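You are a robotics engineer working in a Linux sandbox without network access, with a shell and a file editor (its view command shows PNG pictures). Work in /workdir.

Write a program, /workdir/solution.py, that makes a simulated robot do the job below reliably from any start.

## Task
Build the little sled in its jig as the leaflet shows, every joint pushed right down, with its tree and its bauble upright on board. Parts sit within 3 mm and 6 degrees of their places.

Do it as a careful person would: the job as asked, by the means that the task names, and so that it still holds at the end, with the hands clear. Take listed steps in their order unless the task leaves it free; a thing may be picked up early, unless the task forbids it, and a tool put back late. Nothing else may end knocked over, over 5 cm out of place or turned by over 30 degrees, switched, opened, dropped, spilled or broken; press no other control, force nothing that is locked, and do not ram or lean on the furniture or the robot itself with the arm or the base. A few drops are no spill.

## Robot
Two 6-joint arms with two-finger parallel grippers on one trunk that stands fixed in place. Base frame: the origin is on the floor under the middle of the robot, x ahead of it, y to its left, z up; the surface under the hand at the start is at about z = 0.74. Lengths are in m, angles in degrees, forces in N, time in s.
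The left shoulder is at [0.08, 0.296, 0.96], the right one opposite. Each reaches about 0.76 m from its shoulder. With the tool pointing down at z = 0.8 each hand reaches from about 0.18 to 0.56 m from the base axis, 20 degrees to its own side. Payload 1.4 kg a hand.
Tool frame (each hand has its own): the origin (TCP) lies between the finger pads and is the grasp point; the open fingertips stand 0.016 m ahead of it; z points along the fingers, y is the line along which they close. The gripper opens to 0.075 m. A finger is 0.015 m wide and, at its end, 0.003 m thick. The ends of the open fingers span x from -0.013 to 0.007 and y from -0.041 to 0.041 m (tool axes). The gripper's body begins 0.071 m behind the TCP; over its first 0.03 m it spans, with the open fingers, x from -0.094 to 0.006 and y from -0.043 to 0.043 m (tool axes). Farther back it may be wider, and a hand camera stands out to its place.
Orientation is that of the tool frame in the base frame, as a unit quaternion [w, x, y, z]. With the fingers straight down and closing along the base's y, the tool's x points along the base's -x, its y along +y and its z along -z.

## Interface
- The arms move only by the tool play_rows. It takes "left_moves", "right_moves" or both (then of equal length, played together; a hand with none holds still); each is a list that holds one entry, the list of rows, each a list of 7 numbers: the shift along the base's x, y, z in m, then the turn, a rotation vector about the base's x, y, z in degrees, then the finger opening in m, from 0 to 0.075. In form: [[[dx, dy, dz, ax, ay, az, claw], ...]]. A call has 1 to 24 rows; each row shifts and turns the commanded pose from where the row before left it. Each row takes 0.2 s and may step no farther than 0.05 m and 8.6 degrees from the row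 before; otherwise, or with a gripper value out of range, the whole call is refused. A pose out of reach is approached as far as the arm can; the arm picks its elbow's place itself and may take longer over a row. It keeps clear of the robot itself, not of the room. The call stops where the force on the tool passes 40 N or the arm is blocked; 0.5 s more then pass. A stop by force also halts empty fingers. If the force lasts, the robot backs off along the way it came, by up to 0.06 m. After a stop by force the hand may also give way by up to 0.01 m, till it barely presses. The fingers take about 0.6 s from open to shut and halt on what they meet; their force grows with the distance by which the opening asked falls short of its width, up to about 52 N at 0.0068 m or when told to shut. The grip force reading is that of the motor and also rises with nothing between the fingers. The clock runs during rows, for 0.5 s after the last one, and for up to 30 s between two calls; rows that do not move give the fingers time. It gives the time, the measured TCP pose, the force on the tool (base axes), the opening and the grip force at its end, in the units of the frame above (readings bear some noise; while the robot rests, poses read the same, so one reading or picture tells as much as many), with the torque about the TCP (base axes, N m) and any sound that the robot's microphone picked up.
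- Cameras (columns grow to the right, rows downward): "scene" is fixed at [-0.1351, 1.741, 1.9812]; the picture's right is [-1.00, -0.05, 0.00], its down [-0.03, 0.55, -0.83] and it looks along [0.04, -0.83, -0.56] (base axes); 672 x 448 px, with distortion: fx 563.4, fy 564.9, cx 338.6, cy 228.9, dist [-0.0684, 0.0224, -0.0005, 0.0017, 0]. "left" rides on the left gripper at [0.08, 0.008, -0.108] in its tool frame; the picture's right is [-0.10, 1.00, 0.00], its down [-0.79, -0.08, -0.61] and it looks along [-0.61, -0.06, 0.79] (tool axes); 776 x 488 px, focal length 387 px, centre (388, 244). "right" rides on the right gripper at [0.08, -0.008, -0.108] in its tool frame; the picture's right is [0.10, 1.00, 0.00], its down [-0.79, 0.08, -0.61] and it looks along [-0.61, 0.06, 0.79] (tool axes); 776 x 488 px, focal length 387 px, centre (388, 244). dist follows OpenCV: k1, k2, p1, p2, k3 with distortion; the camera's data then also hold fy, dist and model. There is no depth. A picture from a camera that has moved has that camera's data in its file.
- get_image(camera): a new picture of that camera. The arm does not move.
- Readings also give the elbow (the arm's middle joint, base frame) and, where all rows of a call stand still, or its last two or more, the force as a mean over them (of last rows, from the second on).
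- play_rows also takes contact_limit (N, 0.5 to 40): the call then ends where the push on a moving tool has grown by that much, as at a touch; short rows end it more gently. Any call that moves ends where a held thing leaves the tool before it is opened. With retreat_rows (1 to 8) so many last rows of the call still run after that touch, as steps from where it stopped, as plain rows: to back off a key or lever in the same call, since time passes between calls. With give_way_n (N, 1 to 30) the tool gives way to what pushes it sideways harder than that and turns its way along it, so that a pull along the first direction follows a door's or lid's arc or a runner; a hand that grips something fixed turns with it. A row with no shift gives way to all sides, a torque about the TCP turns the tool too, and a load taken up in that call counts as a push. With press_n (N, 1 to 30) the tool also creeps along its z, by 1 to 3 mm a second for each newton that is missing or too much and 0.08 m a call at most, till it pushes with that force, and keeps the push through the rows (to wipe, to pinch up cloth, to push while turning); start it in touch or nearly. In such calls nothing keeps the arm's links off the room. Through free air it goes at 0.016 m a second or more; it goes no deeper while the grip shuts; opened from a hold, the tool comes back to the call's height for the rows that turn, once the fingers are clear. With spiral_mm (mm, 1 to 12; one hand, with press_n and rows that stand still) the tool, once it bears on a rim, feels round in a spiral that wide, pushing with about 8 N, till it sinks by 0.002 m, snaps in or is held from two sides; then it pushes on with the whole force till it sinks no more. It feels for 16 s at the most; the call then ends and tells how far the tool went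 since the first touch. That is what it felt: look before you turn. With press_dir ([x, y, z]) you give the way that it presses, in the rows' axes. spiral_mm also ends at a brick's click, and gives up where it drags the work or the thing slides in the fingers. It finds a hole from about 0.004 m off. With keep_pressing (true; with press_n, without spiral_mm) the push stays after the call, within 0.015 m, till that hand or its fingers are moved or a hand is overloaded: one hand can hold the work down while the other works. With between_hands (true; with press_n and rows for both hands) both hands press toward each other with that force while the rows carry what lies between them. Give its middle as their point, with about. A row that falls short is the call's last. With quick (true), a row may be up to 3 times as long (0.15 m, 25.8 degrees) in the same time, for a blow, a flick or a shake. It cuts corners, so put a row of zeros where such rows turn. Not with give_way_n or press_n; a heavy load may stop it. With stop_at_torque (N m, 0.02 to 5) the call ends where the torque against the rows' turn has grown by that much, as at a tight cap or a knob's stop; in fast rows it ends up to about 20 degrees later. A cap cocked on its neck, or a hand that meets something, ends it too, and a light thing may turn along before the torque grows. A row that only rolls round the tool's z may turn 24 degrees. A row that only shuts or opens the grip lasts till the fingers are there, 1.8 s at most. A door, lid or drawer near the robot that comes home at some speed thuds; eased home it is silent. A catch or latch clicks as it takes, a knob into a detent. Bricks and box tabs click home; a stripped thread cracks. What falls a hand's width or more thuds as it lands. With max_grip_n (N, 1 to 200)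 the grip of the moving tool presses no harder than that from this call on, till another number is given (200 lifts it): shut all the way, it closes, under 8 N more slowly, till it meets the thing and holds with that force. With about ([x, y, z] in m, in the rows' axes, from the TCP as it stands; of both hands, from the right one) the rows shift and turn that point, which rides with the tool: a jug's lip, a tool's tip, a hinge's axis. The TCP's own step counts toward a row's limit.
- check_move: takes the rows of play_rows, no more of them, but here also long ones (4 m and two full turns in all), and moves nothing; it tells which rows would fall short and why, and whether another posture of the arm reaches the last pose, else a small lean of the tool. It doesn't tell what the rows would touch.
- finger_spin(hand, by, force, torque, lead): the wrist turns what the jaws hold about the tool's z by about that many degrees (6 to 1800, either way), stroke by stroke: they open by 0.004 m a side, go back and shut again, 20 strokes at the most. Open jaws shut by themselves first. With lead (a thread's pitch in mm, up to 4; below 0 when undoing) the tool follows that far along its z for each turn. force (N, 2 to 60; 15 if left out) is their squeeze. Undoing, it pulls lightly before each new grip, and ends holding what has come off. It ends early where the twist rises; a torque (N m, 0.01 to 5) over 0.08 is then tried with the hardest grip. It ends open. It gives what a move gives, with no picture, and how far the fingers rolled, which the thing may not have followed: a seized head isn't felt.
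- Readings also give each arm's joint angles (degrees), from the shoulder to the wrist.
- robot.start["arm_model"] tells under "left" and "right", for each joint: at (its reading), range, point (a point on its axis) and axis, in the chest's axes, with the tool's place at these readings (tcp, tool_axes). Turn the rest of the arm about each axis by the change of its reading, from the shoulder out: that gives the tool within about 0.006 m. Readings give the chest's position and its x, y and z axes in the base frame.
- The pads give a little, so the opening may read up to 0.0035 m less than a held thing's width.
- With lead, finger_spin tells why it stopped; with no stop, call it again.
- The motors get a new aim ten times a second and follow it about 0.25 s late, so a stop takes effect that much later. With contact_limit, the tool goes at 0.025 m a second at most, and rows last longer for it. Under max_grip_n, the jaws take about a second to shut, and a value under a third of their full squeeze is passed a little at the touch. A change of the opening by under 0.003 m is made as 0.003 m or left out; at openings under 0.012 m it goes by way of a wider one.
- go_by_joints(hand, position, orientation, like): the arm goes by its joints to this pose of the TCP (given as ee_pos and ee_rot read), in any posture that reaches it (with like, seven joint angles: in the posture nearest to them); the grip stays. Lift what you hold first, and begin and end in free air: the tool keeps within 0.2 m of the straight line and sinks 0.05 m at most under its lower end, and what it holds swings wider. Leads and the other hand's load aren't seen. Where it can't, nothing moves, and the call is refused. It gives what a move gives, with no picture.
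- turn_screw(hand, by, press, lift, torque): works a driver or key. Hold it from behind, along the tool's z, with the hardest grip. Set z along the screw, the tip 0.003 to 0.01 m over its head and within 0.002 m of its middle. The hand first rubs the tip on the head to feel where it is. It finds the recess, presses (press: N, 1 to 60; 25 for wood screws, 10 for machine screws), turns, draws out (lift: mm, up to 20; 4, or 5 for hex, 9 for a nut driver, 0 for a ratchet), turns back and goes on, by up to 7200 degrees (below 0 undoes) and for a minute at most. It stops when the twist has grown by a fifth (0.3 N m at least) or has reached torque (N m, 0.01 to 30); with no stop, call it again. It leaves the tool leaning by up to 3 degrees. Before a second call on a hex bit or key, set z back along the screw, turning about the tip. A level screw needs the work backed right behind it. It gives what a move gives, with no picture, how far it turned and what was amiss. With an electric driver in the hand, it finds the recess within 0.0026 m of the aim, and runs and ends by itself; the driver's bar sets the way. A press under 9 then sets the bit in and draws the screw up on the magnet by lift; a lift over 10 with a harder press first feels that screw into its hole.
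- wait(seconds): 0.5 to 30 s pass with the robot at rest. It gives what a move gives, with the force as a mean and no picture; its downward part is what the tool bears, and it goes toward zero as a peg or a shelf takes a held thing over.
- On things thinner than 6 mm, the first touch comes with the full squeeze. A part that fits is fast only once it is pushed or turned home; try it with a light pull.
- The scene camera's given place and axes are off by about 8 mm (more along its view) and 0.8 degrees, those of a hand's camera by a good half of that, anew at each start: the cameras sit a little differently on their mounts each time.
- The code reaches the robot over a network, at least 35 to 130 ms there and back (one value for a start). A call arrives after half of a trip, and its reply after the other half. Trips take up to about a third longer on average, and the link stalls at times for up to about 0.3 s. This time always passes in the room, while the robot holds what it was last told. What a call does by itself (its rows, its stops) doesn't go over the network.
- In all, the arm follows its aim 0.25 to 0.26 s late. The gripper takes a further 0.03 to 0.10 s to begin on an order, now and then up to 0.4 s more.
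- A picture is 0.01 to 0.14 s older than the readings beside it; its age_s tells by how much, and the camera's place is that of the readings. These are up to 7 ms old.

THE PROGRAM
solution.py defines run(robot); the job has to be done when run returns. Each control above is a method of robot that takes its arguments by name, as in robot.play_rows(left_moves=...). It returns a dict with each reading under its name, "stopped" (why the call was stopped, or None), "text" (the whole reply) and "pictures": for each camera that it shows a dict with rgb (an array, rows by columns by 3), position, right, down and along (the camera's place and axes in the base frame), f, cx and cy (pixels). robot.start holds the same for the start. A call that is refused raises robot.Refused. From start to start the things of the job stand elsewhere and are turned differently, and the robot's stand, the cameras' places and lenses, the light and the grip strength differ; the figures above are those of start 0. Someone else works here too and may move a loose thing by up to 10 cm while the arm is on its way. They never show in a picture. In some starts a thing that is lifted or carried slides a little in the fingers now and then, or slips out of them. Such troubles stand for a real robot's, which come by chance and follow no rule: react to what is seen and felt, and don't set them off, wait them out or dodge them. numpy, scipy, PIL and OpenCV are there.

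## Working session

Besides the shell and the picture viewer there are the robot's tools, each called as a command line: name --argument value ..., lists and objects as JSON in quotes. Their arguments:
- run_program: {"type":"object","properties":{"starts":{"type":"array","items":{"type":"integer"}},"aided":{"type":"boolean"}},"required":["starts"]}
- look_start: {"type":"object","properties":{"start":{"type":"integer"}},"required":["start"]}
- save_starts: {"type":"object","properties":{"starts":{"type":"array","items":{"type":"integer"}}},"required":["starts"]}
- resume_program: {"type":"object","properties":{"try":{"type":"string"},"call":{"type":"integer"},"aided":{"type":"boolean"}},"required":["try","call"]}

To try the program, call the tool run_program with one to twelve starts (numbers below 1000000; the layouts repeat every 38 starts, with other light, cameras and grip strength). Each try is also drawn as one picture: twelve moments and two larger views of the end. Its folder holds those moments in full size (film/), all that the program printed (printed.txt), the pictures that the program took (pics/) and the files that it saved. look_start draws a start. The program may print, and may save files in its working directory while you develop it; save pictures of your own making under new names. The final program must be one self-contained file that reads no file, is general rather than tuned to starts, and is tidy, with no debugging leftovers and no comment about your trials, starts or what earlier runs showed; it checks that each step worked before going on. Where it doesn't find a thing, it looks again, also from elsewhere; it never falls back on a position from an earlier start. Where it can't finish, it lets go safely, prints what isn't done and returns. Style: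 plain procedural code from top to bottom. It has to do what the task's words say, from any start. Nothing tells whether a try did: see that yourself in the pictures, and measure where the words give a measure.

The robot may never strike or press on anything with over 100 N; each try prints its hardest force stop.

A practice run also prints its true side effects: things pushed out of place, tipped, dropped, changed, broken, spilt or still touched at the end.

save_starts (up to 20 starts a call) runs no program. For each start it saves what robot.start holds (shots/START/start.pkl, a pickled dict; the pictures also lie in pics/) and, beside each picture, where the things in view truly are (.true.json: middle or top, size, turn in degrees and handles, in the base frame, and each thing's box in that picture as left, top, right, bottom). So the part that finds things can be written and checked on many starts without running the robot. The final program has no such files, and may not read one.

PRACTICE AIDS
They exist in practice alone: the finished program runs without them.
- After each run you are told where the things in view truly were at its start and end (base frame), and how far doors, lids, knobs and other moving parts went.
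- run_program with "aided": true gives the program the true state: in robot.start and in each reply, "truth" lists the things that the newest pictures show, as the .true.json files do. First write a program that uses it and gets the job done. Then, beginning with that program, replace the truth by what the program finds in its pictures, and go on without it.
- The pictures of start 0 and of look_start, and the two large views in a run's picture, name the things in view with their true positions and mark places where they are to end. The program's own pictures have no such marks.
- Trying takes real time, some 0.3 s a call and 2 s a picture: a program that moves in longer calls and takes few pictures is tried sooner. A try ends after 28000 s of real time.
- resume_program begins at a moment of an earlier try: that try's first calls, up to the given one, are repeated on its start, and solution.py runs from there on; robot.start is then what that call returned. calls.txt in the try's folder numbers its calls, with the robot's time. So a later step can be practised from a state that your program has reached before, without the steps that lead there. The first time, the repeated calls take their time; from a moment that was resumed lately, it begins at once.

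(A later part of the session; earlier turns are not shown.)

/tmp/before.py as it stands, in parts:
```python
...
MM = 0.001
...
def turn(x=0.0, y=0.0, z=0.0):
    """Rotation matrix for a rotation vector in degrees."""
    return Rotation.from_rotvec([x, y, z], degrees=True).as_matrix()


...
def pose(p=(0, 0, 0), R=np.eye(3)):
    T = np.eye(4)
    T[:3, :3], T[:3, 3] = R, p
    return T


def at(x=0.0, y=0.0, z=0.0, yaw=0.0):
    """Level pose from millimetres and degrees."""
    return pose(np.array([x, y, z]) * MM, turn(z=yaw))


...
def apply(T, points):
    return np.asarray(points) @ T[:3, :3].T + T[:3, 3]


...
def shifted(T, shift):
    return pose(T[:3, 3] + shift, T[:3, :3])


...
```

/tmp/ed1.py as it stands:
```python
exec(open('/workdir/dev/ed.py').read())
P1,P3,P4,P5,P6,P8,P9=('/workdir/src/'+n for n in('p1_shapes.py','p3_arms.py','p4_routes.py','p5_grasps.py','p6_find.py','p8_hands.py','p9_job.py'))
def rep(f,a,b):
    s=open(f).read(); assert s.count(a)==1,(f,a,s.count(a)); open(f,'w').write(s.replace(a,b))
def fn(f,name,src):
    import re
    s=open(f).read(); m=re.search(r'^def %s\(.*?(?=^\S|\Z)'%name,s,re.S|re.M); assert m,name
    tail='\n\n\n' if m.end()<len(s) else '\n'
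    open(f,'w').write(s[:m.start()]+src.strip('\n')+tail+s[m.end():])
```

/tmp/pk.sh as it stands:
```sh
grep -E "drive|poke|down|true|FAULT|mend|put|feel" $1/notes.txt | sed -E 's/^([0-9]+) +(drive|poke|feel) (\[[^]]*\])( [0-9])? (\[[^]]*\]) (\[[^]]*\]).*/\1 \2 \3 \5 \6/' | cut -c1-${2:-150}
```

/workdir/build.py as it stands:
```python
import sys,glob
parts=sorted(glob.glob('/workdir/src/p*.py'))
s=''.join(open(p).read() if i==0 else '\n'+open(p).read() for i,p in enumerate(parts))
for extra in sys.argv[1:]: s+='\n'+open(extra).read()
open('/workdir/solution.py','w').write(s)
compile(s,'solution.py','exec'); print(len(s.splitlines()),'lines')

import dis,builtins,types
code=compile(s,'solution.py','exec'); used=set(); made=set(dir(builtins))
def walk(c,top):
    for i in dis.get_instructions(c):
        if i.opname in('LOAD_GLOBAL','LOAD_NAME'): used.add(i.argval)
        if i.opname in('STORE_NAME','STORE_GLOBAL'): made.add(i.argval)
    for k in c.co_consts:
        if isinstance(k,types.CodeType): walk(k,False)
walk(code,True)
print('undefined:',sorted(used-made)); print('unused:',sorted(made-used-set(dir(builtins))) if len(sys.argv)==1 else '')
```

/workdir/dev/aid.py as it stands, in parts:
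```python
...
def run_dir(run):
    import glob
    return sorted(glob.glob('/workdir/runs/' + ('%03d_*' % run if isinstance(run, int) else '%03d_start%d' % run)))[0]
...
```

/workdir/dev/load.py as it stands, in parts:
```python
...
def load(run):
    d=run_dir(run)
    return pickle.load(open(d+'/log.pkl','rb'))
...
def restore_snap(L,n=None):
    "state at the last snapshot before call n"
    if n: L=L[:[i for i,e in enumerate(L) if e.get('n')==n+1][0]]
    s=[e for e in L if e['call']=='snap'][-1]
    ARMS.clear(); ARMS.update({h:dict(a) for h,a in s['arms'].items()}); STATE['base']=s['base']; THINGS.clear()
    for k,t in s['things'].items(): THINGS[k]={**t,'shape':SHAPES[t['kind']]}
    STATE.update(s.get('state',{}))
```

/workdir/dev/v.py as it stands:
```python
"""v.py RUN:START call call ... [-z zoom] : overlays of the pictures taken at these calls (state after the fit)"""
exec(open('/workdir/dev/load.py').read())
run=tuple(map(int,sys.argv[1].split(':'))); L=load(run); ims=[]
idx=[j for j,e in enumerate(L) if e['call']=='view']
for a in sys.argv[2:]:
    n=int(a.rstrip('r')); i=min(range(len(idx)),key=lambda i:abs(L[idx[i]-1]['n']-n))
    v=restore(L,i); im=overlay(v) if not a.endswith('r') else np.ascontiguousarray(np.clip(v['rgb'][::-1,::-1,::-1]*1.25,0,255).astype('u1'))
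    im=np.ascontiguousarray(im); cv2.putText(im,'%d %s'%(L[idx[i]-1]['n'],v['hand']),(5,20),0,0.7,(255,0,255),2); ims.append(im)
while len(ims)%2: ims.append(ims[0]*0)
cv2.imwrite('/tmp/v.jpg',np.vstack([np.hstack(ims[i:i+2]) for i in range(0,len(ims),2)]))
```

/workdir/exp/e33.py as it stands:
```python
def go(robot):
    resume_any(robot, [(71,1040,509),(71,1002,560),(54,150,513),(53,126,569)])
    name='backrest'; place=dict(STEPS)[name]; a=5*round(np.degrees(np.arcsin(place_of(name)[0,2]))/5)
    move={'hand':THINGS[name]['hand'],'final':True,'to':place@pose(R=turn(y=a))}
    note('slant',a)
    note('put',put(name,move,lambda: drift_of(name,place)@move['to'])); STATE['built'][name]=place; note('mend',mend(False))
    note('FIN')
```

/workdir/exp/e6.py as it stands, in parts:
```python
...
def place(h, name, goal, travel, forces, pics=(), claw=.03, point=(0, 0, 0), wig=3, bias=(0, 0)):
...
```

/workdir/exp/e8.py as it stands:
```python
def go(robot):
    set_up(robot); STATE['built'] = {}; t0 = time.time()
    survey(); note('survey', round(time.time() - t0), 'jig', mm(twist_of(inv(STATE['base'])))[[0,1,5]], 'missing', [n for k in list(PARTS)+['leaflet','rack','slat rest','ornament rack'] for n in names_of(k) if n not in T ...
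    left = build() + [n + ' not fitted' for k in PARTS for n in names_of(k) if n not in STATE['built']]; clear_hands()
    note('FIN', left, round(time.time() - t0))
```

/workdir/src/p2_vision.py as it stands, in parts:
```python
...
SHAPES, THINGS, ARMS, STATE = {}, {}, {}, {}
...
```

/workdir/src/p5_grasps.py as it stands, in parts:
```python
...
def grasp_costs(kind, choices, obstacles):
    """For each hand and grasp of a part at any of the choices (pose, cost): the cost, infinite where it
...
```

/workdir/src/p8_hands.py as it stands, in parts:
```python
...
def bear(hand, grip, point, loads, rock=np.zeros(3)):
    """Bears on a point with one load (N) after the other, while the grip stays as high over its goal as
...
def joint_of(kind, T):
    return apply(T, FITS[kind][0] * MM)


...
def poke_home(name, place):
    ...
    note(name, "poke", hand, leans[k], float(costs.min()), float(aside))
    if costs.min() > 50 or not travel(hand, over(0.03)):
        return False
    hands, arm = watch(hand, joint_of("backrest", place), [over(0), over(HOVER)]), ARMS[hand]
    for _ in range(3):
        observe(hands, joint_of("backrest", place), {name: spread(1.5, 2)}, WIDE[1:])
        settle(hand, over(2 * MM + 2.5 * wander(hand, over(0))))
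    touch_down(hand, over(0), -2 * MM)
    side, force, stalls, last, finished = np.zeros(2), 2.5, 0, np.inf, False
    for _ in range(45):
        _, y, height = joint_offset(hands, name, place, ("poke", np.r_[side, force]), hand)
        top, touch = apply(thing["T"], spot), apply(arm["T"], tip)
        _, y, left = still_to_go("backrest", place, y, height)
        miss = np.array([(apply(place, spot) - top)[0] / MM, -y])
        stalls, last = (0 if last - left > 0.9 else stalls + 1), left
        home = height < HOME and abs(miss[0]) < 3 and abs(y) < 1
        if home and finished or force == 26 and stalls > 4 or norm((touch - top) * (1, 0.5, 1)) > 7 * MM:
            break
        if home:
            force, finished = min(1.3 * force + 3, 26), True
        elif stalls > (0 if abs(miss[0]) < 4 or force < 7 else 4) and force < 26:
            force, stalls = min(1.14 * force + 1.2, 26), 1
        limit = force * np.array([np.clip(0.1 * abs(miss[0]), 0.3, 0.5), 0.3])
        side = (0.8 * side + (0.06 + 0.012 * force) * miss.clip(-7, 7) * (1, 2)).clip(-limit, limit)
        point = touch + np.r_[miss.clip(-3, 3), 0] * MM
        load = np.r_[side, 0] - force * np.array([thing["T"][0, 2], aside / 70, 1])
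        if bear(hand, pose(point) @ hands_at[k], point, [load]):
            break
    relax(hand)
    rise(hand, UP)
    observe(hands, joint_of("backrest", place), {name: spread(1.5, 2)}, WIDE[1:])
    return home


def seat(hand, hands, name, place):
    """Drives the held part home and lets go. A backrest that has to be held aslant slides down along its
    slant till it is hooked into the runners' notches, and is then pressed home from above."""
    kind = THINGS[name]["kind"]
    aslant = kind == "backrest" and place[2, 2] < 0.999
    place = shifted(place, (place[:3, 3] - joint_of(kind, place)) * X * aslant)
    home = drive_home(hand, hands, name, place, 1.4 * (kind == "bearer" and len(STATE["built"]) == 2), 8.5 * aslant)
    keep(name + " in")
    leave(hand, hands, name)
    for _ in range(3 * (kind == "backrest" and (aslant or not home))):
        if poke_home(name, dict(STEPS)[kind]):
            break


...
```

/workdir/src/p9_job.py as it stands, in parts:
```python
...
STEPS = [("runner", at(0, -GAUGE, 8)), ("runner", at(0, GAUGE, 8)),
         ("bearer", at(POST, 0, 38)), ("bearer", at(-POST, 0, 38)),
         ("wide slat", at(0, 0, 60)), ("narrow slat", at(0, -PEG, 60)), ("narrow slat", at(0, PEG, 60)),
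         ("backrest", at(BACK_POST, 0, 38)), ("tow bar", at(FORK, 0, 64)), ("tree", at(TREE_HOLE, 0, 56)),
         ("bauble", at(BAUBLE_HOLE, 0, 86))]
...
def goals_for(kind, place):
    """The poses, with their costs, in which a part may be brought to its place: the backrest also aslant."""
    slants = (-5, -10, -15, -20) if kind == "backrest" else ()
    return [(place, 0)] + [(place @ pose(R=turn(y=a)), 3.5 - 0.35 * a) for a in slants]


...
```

```bash
cd /workdir; bash /tmp/pk.sh $(ls -d runs/* | tail -1)
```

```text
600 down [0.4 0.3 16.2 -0.0 0.1 -0.0] 4
602 feel [0.0 0.0 1.5] [-0.1 -0.3 16.0] [0.0 0.2 -0.1]
604 drive [0.0 0.0 0.0] [-3.6 0.4 16.0] [-0.0 0.2 0.3]
607 drive [0.5 -0.0 -2.0] [-3.6 0.3 15.8] [0.3 0.4 -0.4]
610 drive [1.2 -0.0 -3.5] [-3.3 0.0 15.4] [0.2 0.2 -0.5]
613 drive [2.0 0.0 -5.2] [-3.0 0.1 15.3] [-0.0 0.1 -0.2]
616 drive [2.8 -0.0 -7.1] [-2.3 0.1 13.9] [0.0 0.3 -0.2]
619 drive [2.8 0.2 -7.1] [-2.1 0.1 13.7] [0.0 0.4 -0.3]
622 drive [3.7 0.1 -9.3] [-2.4 0.1 11.1] [0.0 0.2 -0.3]
625 drive [3.7 0.1 -9.3] [-2.4 0.2 11.1] [0.0 0.2 -0.3]
628 drive [4.7 0.0 -11.8] [-2.4 0.1 11.2] [0.1 -0.0 -0.3]
631 drive [5.9 -0.0 -14.6] [-2.4 0.1 11.1] [0.1 0.2 -0.2]
634 drive [7.2 0.0 -17.9] [-2.4 0.1 11.1] [-0.0 -0.0 -0.3]
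637 drive [8.6 0.2 -21.6] [-2.2 0.1 11.0] [0.0 0.2 -0.2]
640 drive [10.3 0.1 -25.8] [-2.2 0.1 10.9] [0.0 0.0 -0.2]
643 drive [10.4 -0.1 -26.0] [-2.2 0.1 10.9] [0.0 0.2 -0.2]
646 drive [10.4 0.1 -26.0] [-2.1 0.1 10.9] [0.0 0.1 -0.2]
649 drive [10.4 0.1 -26.0] [-2.1 0.1 10.9] [-0.0 0.1 -0.2]
652 drive [10.4 0.1 -26.0] [-2.1 0.1 11.0] [0.0 0.1 -0.2]
659 backrest poke left 45 3.85 -0
675 down [2.0 -0.6 2.5 -0.2 -0.8 -0.1] 5
677 poke [0.0 0.0 2.5] [-2.7 0.1 11.0] [0.1 -19.0 -0.1]
680 poke [0.6 0.0 2.5] [-2.5 0.1 10.9] [0.0 -17.2 -0.1]
683 poke [1.3 0.0 4.0] [-2.2 0.3 10.7] [0.0 -14.2 -0.1]
686 poke [1.9 -0.0 5.8] [-1.7 0.4 10.2] [-1.2 -9.3 -0.8]
689 poke [2.6 -0.0 7.8] [-0.5 0.9 8.7] [-2.6 -2.4 -1.3]
692 poke [2.6 -0.1 7.8] [-0.5 0.7 7.3] [-2.5 -5.6 -0.8]
698 backrest poke left 50 4.51 -25
716 down [-0.6 -0.4 2.4 -0.5 -0.2 -0.2] 5
718 poke [0.0 0.0 2.5] [-0.5 0.8 7.3] [-2.7 -5.7 -0.8]
721 poke [0.6 -0.1 2.5] [-0.6 0.8 7.3] [-2.7 -5.5 -0.8]
724 poke [1.3 -0.3 4.0] [-0.6 0.7 7.3] [-2.5 -6.3 -0.8]
727 poke [1.9 -0.4 5.8] [-0.4 1.0 7.2] [-2.7 -6.2 -0.8]
733 backrest poke left 50 4.51 -25
749 down [1.9 -1.0 2.7 -0.5 -0.9 -0.2] 5
751 poke [0.0 0.0 2.5] [-0.4 0.7 7.2] [-2.6 -6.0 -0.8]
754 poke [0.6 -0.1 2.5] [-0.5 0.7 7.3] [-2.5 -7.0 -0.7]
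757 poke [1.3 -0.3 4.0] [-0.4 0.8 7.3] [-2.5 -6.8 -0.8]
762 put None
764 true rr(-0.1 -0.0 0.4|0) rr(-0.1 0.0 0.4|0) br(-0.5 0.0 0.0|2) br(-0.5 0.0 0.0|1) bt(-4.5 2.0 7.0|7) nt(-0.0 0.0 0.0|0) nt(-0.0 -0.0 0.0|0) wt(-0.
764 FAULT [] ['backrest']
770 true rr(-0.1 -0.0 0.4|0) rr(-0.1 0.0 0.4|0) br(-0.5 0.0 0.0|2) br(-0.5 0.0 0.0|1) bt(-4.5 2.0 7.0|7) nt(-0.0 0.0 0.0|0) nt(-0.0 -0.0 0.0|0) wt(-0.
770 FAULT [] ['backrest']
771 backrest poke left 45 3.83 18.7
791 down [1.5 -0.5 2.7 -0.1 -0.7 0.1] 5
793 poke [0.0 0.0 2.5] [-0.3 0.5 7.1] [-2.4 -4.5 -0.9]
796 poke [0.5 -0.1 2.5] [-0.1 0.2 7.1] [-2.2 -1.4 -1.0]
799 poke [0.5 -0.1 4.0] [-0.3 0.1 7.1] [-2.2 0.8 -1.1]
802 poke [0.3 -0.1 5.8] [-0.3 0.1 6.9] [-2.3 1.1 -1.1]
805 poke [0.0 -0.1 7.8] [-0.3 -0.0 6.7] [-2.1 1.4 -1.1]
808 poke [-0.3 -0.1 10.1] [-0.3 -0.0 6.5] [-2.3 0.1 -0.8]
811 poke [-0.3 -0.1 12.7] [-0.5 -1.3 3.4] [0.6 -5.2 -0.5]
814 poke [1.2 0.5 12.7] [0.3 -0.4 -0.1] [0.2 2.0 -0.2]
817 poke [0.1 0.6 19.6] [0.0 -0.5 -0.7] [0.1 -0.4 -0.1]
828 true rr(-0.1 -0.0 0.4|0) rr(-0.1 0.0 0.4|0) br(-0.5 0.0 0.0|2) br(-0.5 0.0 0.0|1) bt(0.5 0.0 -0.0|0) nt(-0.0 0.0 1.0|0) nt(-0.0 -0.0 1.0|0) wt(-0.
828 mend []
```

```bash
cd /workdir; grep -E "poke" runs/072_start1002/notes.txt | sed -E 's/^([0-9]+) +poke (\[[^]]*\]) (\[[^]]*\]) (\[[^]]*\]).* ([0-9.]+) +(ADRIFT)? *(\[[^]]*\])$/\1 \2 \3 \4 \5 \6 tip\7/' | cut -c1-130; grep "sled" runs/072_start1002/notes.txt | sed -E 's/.* (bt\([^)]*\)).*/\1/'; python3 dev/v.py 72:1002 689r 692r 691r 694r 726r 727r
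```

```text
659 backrest poke left 45 3.85 -0
677 [0.0 0.0 2.5] [-2.7 0.1 11.0] [0.1 -19.0 -0.1] 0.88  tip[-1.2 -0.4 2.0]
680 [0.6 0.0 2.5] [-2.5 0.1 10.9] [0.0 -17.2 -0.1] 0.90  tip[-1.3 -0.4 2.0]
683 [1.3 0.0 4.0] [-2.2 0.3 10.7] [0.0 -14.2 -0.1] 0.91  tip[-1.3 -0.4 2.1]
686 [1.9 -0.0 5.8] [-1.7 0.4 10.2] [-1.2 -9.3 -0.8] 0.91  tip[-1.2 -0.6 2.1]
689 [2.6 -0.0 7.8] [-0.5 0.9 8.7] [-2.6 -2.4 -1.3] 0.90  tip[-1.1 0.6 2.3]
692 [2.6 -0.1 7.8] [-0.5 0.7 7.3] [-2.5 -5.6 -0.8] 0.91  tip[9.8 5.8 -2.9]
698 backrest poke left 50 4.51 -25
718 [0.0 0.0 2.5] [-0.5 0.8 7.3] [-2.7 -5.7 -0.8] 0.92  tip[-1.6 -27.4 -0.1]
721 [0.6 -0.1 2.5] [-0.6 0.8 7.3] [-2.7 -5.5 -0.8] 0.91  tip[1.1 -25.3 0.7]
724 [1.3 -0.3 4.0] [-0.6 0.7 7.3] [-2.5 -6.3 -0.8] 0.89  tip[5.7 -19.6 0.3]
727 [1.9 -0.4 5.8] [-0.4 1.0 7.2] [-2.7 -6.2 -0.8] 0.90  tip[8.6 -14.8 -1.3]
733 backrest poke left 50 4.51 -25
751 [0.0 0.0 2.5] [-0.4 0.7 7.2] [-2.6 -6.0 -0.8] 0.91  tip[1.0 -28.1 -0.1]
754 [0.6 -0.1 2.5] [-0.5 0.7 7.3] [-2.5 -7.0 -0.7] 0.91  tip[5.7 -26.0 -0.8]
757 [1.3 -0.3 4.0] [-0.4 0.8 7.3] [-2.5 -6.8 -0.8] 0.90  tip[10.5 -21.0 -3.7]
771 backrest poke left 45 3.83 18.7
793 [0.0 0.0 2.5] [-0.3 0.5 7.1] [-2.4 -4.5 -0.9] 0.88  tip[-0.5 18.5 -0.0]
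796 [0.5 -0.1 2.5] [-0.1 0.2 7.1] [-2.2 -1.4 -1.0] 0.91  tip[-0.5 18.5 0.0]
799 [0.5 -0.1 4.0] [-0.3 0.1 7.1] [-2.2 0.8 -1.1] 0.92  tip[-0.5 18.4 -0.1]
802 [0.3 -0.1 5.8] [-0.3 0.1 6.9] [-2.3 1.1 -1.1] 0.92  tip[-0.5 18.4 -0.2]
805 [0.0 -0.1 7.8] [-0.3 -0.0 6.7] [-2.1 1.4 -1.1] 0.93  tip[-0.5 18.3 -0.2]
808 [-0.3 -0.1 10.1] [-0.3 -0.0 6.5] [-2.3 0.1 -0.8] 0.88  tip[-0.7 18.4 -0.3]
811 [-0.3 -0.1 12.7] [-0.5 -1.3 3.4] [0.6 -5.2 -0.5] 0.53  tip[4.0 19.1 -4.6]
814 [1.2 0.5 12.7] [0.3 -0.4 -0.1] [0.2 2.0 -0.2] 0.89  tip[0.8 18.2 0.4]
817 [0.1 0.6 19.6] [0.0 -0.5 -0.7] [0.1 -0.4 -0.1] 0.90  tip[1.4 16.3 0.6]
bt(-1.0 2.2 3.2 -0.5 -2.6 -0.6|0.6)
bt(-2.7 1.3 2.5 -0.2 -0.8 -0.4|0.6)
bt(0.2 -0.5 -0.2 0.0 -0.0 -0.1|0.9)
```

View /tmp/v.jpg

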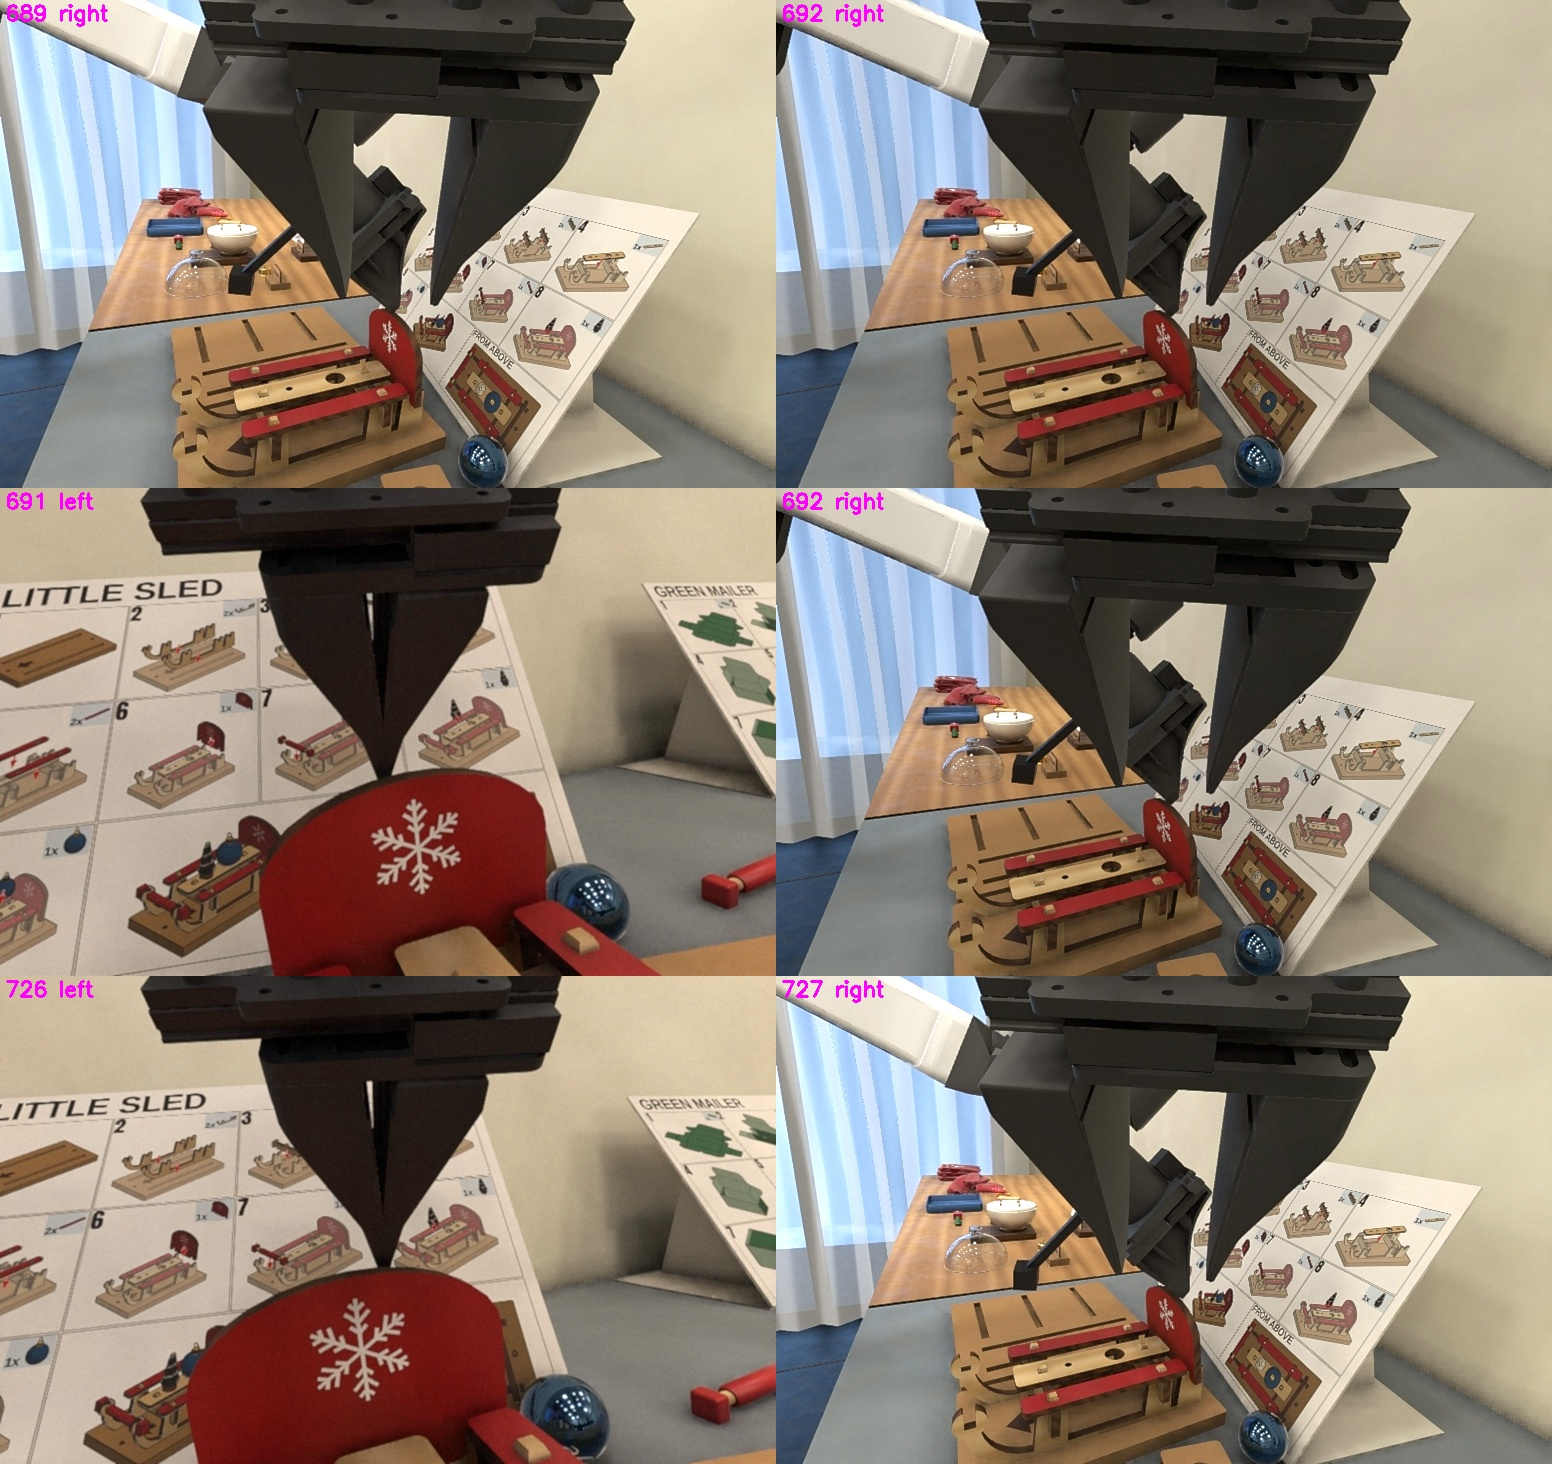

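```bash
cd /workdir; cat > /tmp/e.py <<'EOF'
exec(open('/tmp/ed1.py').read())
rep(P8,'''A backrest that has to be held aslant slides down along its
    slant till it is hooked into the runners' notches, and is then pressed home from above."""''','''A backrest that has to be held aslant goes in till it is
    hooked into the runners' notches, and is then pressed home from above."""''')
rep(P8,'''    place = shifted(place, (place[:3, 3] - joint_of(kind, place)) * X * aslant)
''','')
rep(P8,'''for _ in range(3 * (kind == "backrest" and''','''for _ in range(4 * (kind == "backrest" and''')
rep(P8,'''    side, force, stalls, last, finished = np.zeros(2), 2.5, 0, np.inf, False
''','''    side, force, stalls, last, finished = np.zeros(2), 4, 0, np.inf, False
    bear(hand, over(0), apply(thing["T"], spot), [-force * thing["T"][:3, 2]])
''')
rep(P8,'''        point = touch + np.r_[miss.clip(-3, 3), 0] * MM
''','''        point = np.r_[(touch + top)[:2] / 2 + miss.clip(-3, 3) * MM, touch[2]]
''')
rep(P9,'''the backrest also aslant."""''','''the backrest also aslant,
    with its joints over their place."""''')
rep(P9,'''[(place @ pose(R=turn(y=a)), 3.5 - 0.35 * a) for a in slants]''','''[(place @ at(z=10) @ pose(R=turn(y=a)) @ at(z=-10), 3.5 - 0.35 * a) for a in slants]''')
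rep('/workdir/exp/e33.py',"place@pose(R=turn(y=a))","place@at(z=10)@pose(R=turn(y=a))@at(z=-10)")
EOF
python3 /tmp/e.py; cat > /tmp/t.py <<'EOF'
exec(open('/workdir/dev/load.py').read())
for run,n in (((71,1002),535),((71,1040),491),((53,126),540),((54,150),490),((69,156),485)):
    L=load(run); t=open(run_dir(run)+'/notes.txt').read()
    n=int(re.findall(r'(\d+) backrest plan',t)[-1])
    restore_snap(L,n); place=dict(STEPS)['backrest']; others=[k for k in THINGS if k!='backrest']
    out=[]
    for z in (0,10):
        out.append([round(float(grasp_costs('backrest',[(place@at(z=z)@pose(R=turn(y=a))@at(z=-z),3.5-0.35*a)],others)[0].min()),1) for a in (-5,-10,-15,-20,-25)])
    print(run,out)
EOF
python3 /tmp/t.py; python3 build.py dev/aid.py exp/e33.py
```

```text
(71, 1002) [[inf, 18.9, 15.7, 13.5, inf], [inf, 20.1, 16.6, 13.7, inf]]
(71, 1040) [[inf, 18.7, 15.5, 13.5, inf], [inf, 19.6, 16.3, 13.7, inf]]
(53, 126) [[10.7, 8.8, 10.8, 13.2, inf], [10.8, 8.9, 10.8, 13.2, inf]]
(54, 150) [[12.8, 9.3, 10.5, 13.1, inf], [12.9, 9.6, 10.4, 13.1, inf]]
(69, 156) [[10.3, 8.5, 10.6, 13.2, inf], [10.4, 8.7, 10.6, 13.2, inf]]
2537 lines
undefined: []
unused: 
```

resume_program --try "071_start1002" --call 560 --aided true

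```text
start 1002: the program ran to its end; ended at 719 s after 129 calls; force stops 0; side effects: none; picture: runs/073_start1002/film.png
truly, at the start (base frame, m): sled runner middle [0.555, 0.232, 0.778], turned -87.0 degrees; sled runner middle [0.557, 0.187, 0.778], turned -87.0 degrees; cross bearer middle [0.365, 0.303, 0.756], turned 104.0 degrees; cross bearer middle [0.39, 0.111, 0.756], turned -158.0 degrees; backrest middle [0.626, 0.318, 0.784], turned -87.0 degrees; narrow slat middle [0.425, -0.08, 0.756], turned -86.0 degrees; narrow slat middle [0.434, -0.2, 0.756], turned -86.0 degrees; wide slat middle [0.429, -0.14, 0.756], turned -86.0 degrees; tow bar middle [0.691, -0.187, 0.748], turned 94.0 degrees; small bauble middle [0.623, 0.002, 0.786], turned 16.0 degrees; mini yarn tree middle [0.517, -0.267, 0.777], turned -15.0 degrees; slat rest middle [0.429, -0.14, 0.746], turned -86.0 degrees; clear dome middle [0.487, 0.58, 0.777], turned -90.0 degrees; ornament rack middle [0.617, -0.076, 0.748], turned -101.0 degrees; green mailer left inner wall middle [0.475, -0.376, 0.741], turned to -0.0 degrees (shut 90.0, open 0.0); green mailer left wall top middle [0.475, -0.41, 0.741], turned to -0.0 degrees (shut 90.0, open 0.0)
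truly, at the end (base frame, m): sled runner middle [0.557, 0.12, 0.782], turned -90.0 degrees; sled runner middle [0.557, 0.04, 0.782], turned -90.0 degrees; cross bearer middle [0.517, 0.08, 0.794], turned 90.0 degrees; cross bearer middle [0.622, 0.08, 0.794], turned -90.0 degrees; backrest middle [0.658, 0.08, 0.818], turned -90.0 degrees; narrow slat middle [0.57, 0.038, 0.803], turned -90.0 degrees; narrow slat middle [0.57, 0.122, 0.803], turned -90.0 degrees; wide slat middle [0.57, 0.08, 0.803], turned -90.0 degrees; tow bar middle [0.691, -0.187, 0.748], turned 94.0 degrees; small bauble middle [0.7, -0.027, 0.759], turned 125.0 degrees; mini yarn tree middle [0.517, -0.267, 0.777], turned -15.0 degrees; leaflet middle [0.84, 0.129, 0.873], turned -101.0 degrees; ornament rack middle [0.617, -0.077, 0.748], turned -101.0 degrees; slotted rack middle [0.563, 0.273, 0.745], turned -87.0 degrees; slat rest middle [0.429, -0.14, 0.746], turned -86.0 degrees; green mailer left inner wall middle [0.475, -0.376, 0.741], turned to -0.0 degrees (shut 90.0, open 0.0)
truly, parts that move: green mailer left inner wall turns from 90 (shut) to 0 (open) degrees: -0 at the start, -0 to -0 on the way, -0 at the end; green mailer left wall top turns from 90 (shut) to 0 (open) degrees: -0 at the start, -0 to -0 on the way, -0 at the end
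resumed (71, 1002) 560 miss 0.0004
```

```bash
cd /workdir; bash /tmp/pk.sh $(ls -d runs/* | tail -1) 130
```

```text
574 down [-2.6 0.0 16.7 0.1 0.6 0.0] 2
576 feel [0.0 0.0 1.5] [-2.4 1.2 17.0] [0.2 0.8 0.1]
578 drive [0.0 0.0 0.0] [-2.5 1.0 16.9] [0.2 1.0 0.2]
581 drive [0.5 -0.1 -2.0] [-2.1 0.9 13.6] [0.1 0.4 0.0]
584 drive [0.7 -0.2 -2.0] [-1.8 0.1 12.6] [-0.0 0.4 -0.1]
587 drive [0.8 0.0 -2.0] [-1.8 0.0 12.6] [-0.1 0.3 -0.1]
590 drive [1.4 0.1 -3.5] [-1.7 0.0 12.4] [0.0 0.4 -0.2]
593 drive [2.1 0.0 -5.2] [-0.7 -0.0 10.4] [0.0 0.2 -0.3]
596 drive [1.3 0.1 -5.2] [-0.7 0.0 10.3] [0.0 0.3 -0.1]
599 drive [1.4 0.0 -7.1] [-0.7 0.2 10.0] [0.0 0.1 -0.2]
602 drive [1.8 -0.0 -9.3] [-0.1 0.9 8.5] [-0.1 -0.1 0.2]
610 backrest poke left 45 3.86 0
626 down [1.6 -1.0 2.5 -0.4 -1.0 -0.2] 4
629 poke [0.0 0.0 4.0] [-0.3 0.3 9.0] [-0.4 -21.6 -0.3]
632 poke [0.8 -0.0 4.0] [0.2 0.6 8.7] [0.2 -20.2 0.0]
635 poke [1.5 -0.0 5.8] [0.7 0.9 8.7] [0.4 -17.1 -0.2]
638 poke [2.3 -0.1 7.8] [1.5 1.3 8.3] [-1.8 -12.4 -0.2]
641 poke [2.9 -0.5 7.8] [2.2 1.4 7.8] [-1.5 -5.0 1.3]
644 poke [3.0 -0.9 10.1] [1.9 1.0 8.0] [-1.4 0.5 0.9]
647 poke [1.9 -1.1 12.7] [1.5 0.7 7.9] [-1.4 0.3 0.9]
650 poke [1.1 -1.3 15.6] [-0.6 0.2 8.0] [-0.6 -2.2 -0.3]
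653 poke [1.8 -1.1 19.0] [0.4 0.1 8.8] [3.2 -3.2 -0.6]
659 backrest poke left 45 3.82 25
676 down [1.9 -1.2 3.0 -0.3 -0.7 -0.0] 4
679 poke [0.0 0.0 4.0] [0.2 0.4 -0.4] [-0.1 -1.1 -0.2]
682 poke [0.2 -0.1 8.2] [0.2 0.0 -0.4] [-0.0 -2.0 -0.2]
687 put None
689 true rr(-0.1 -0.0 0.4|0) rr(-0.1 0.0 0.4|0) br(-0.5 0.0 0.0|2) br(-0.5 0.0 0.0|1) bt(-1.5 0.0 -0.0|2) nt(-0.0 0.0 0.0|0) nt(-0
689 mend []
```

```bash
cd /workdir; cp -r src src_v17; python3 build.py dev/aid.py exp/e8.py
```

```text
2535 lines
undefined: []
unused: 
```

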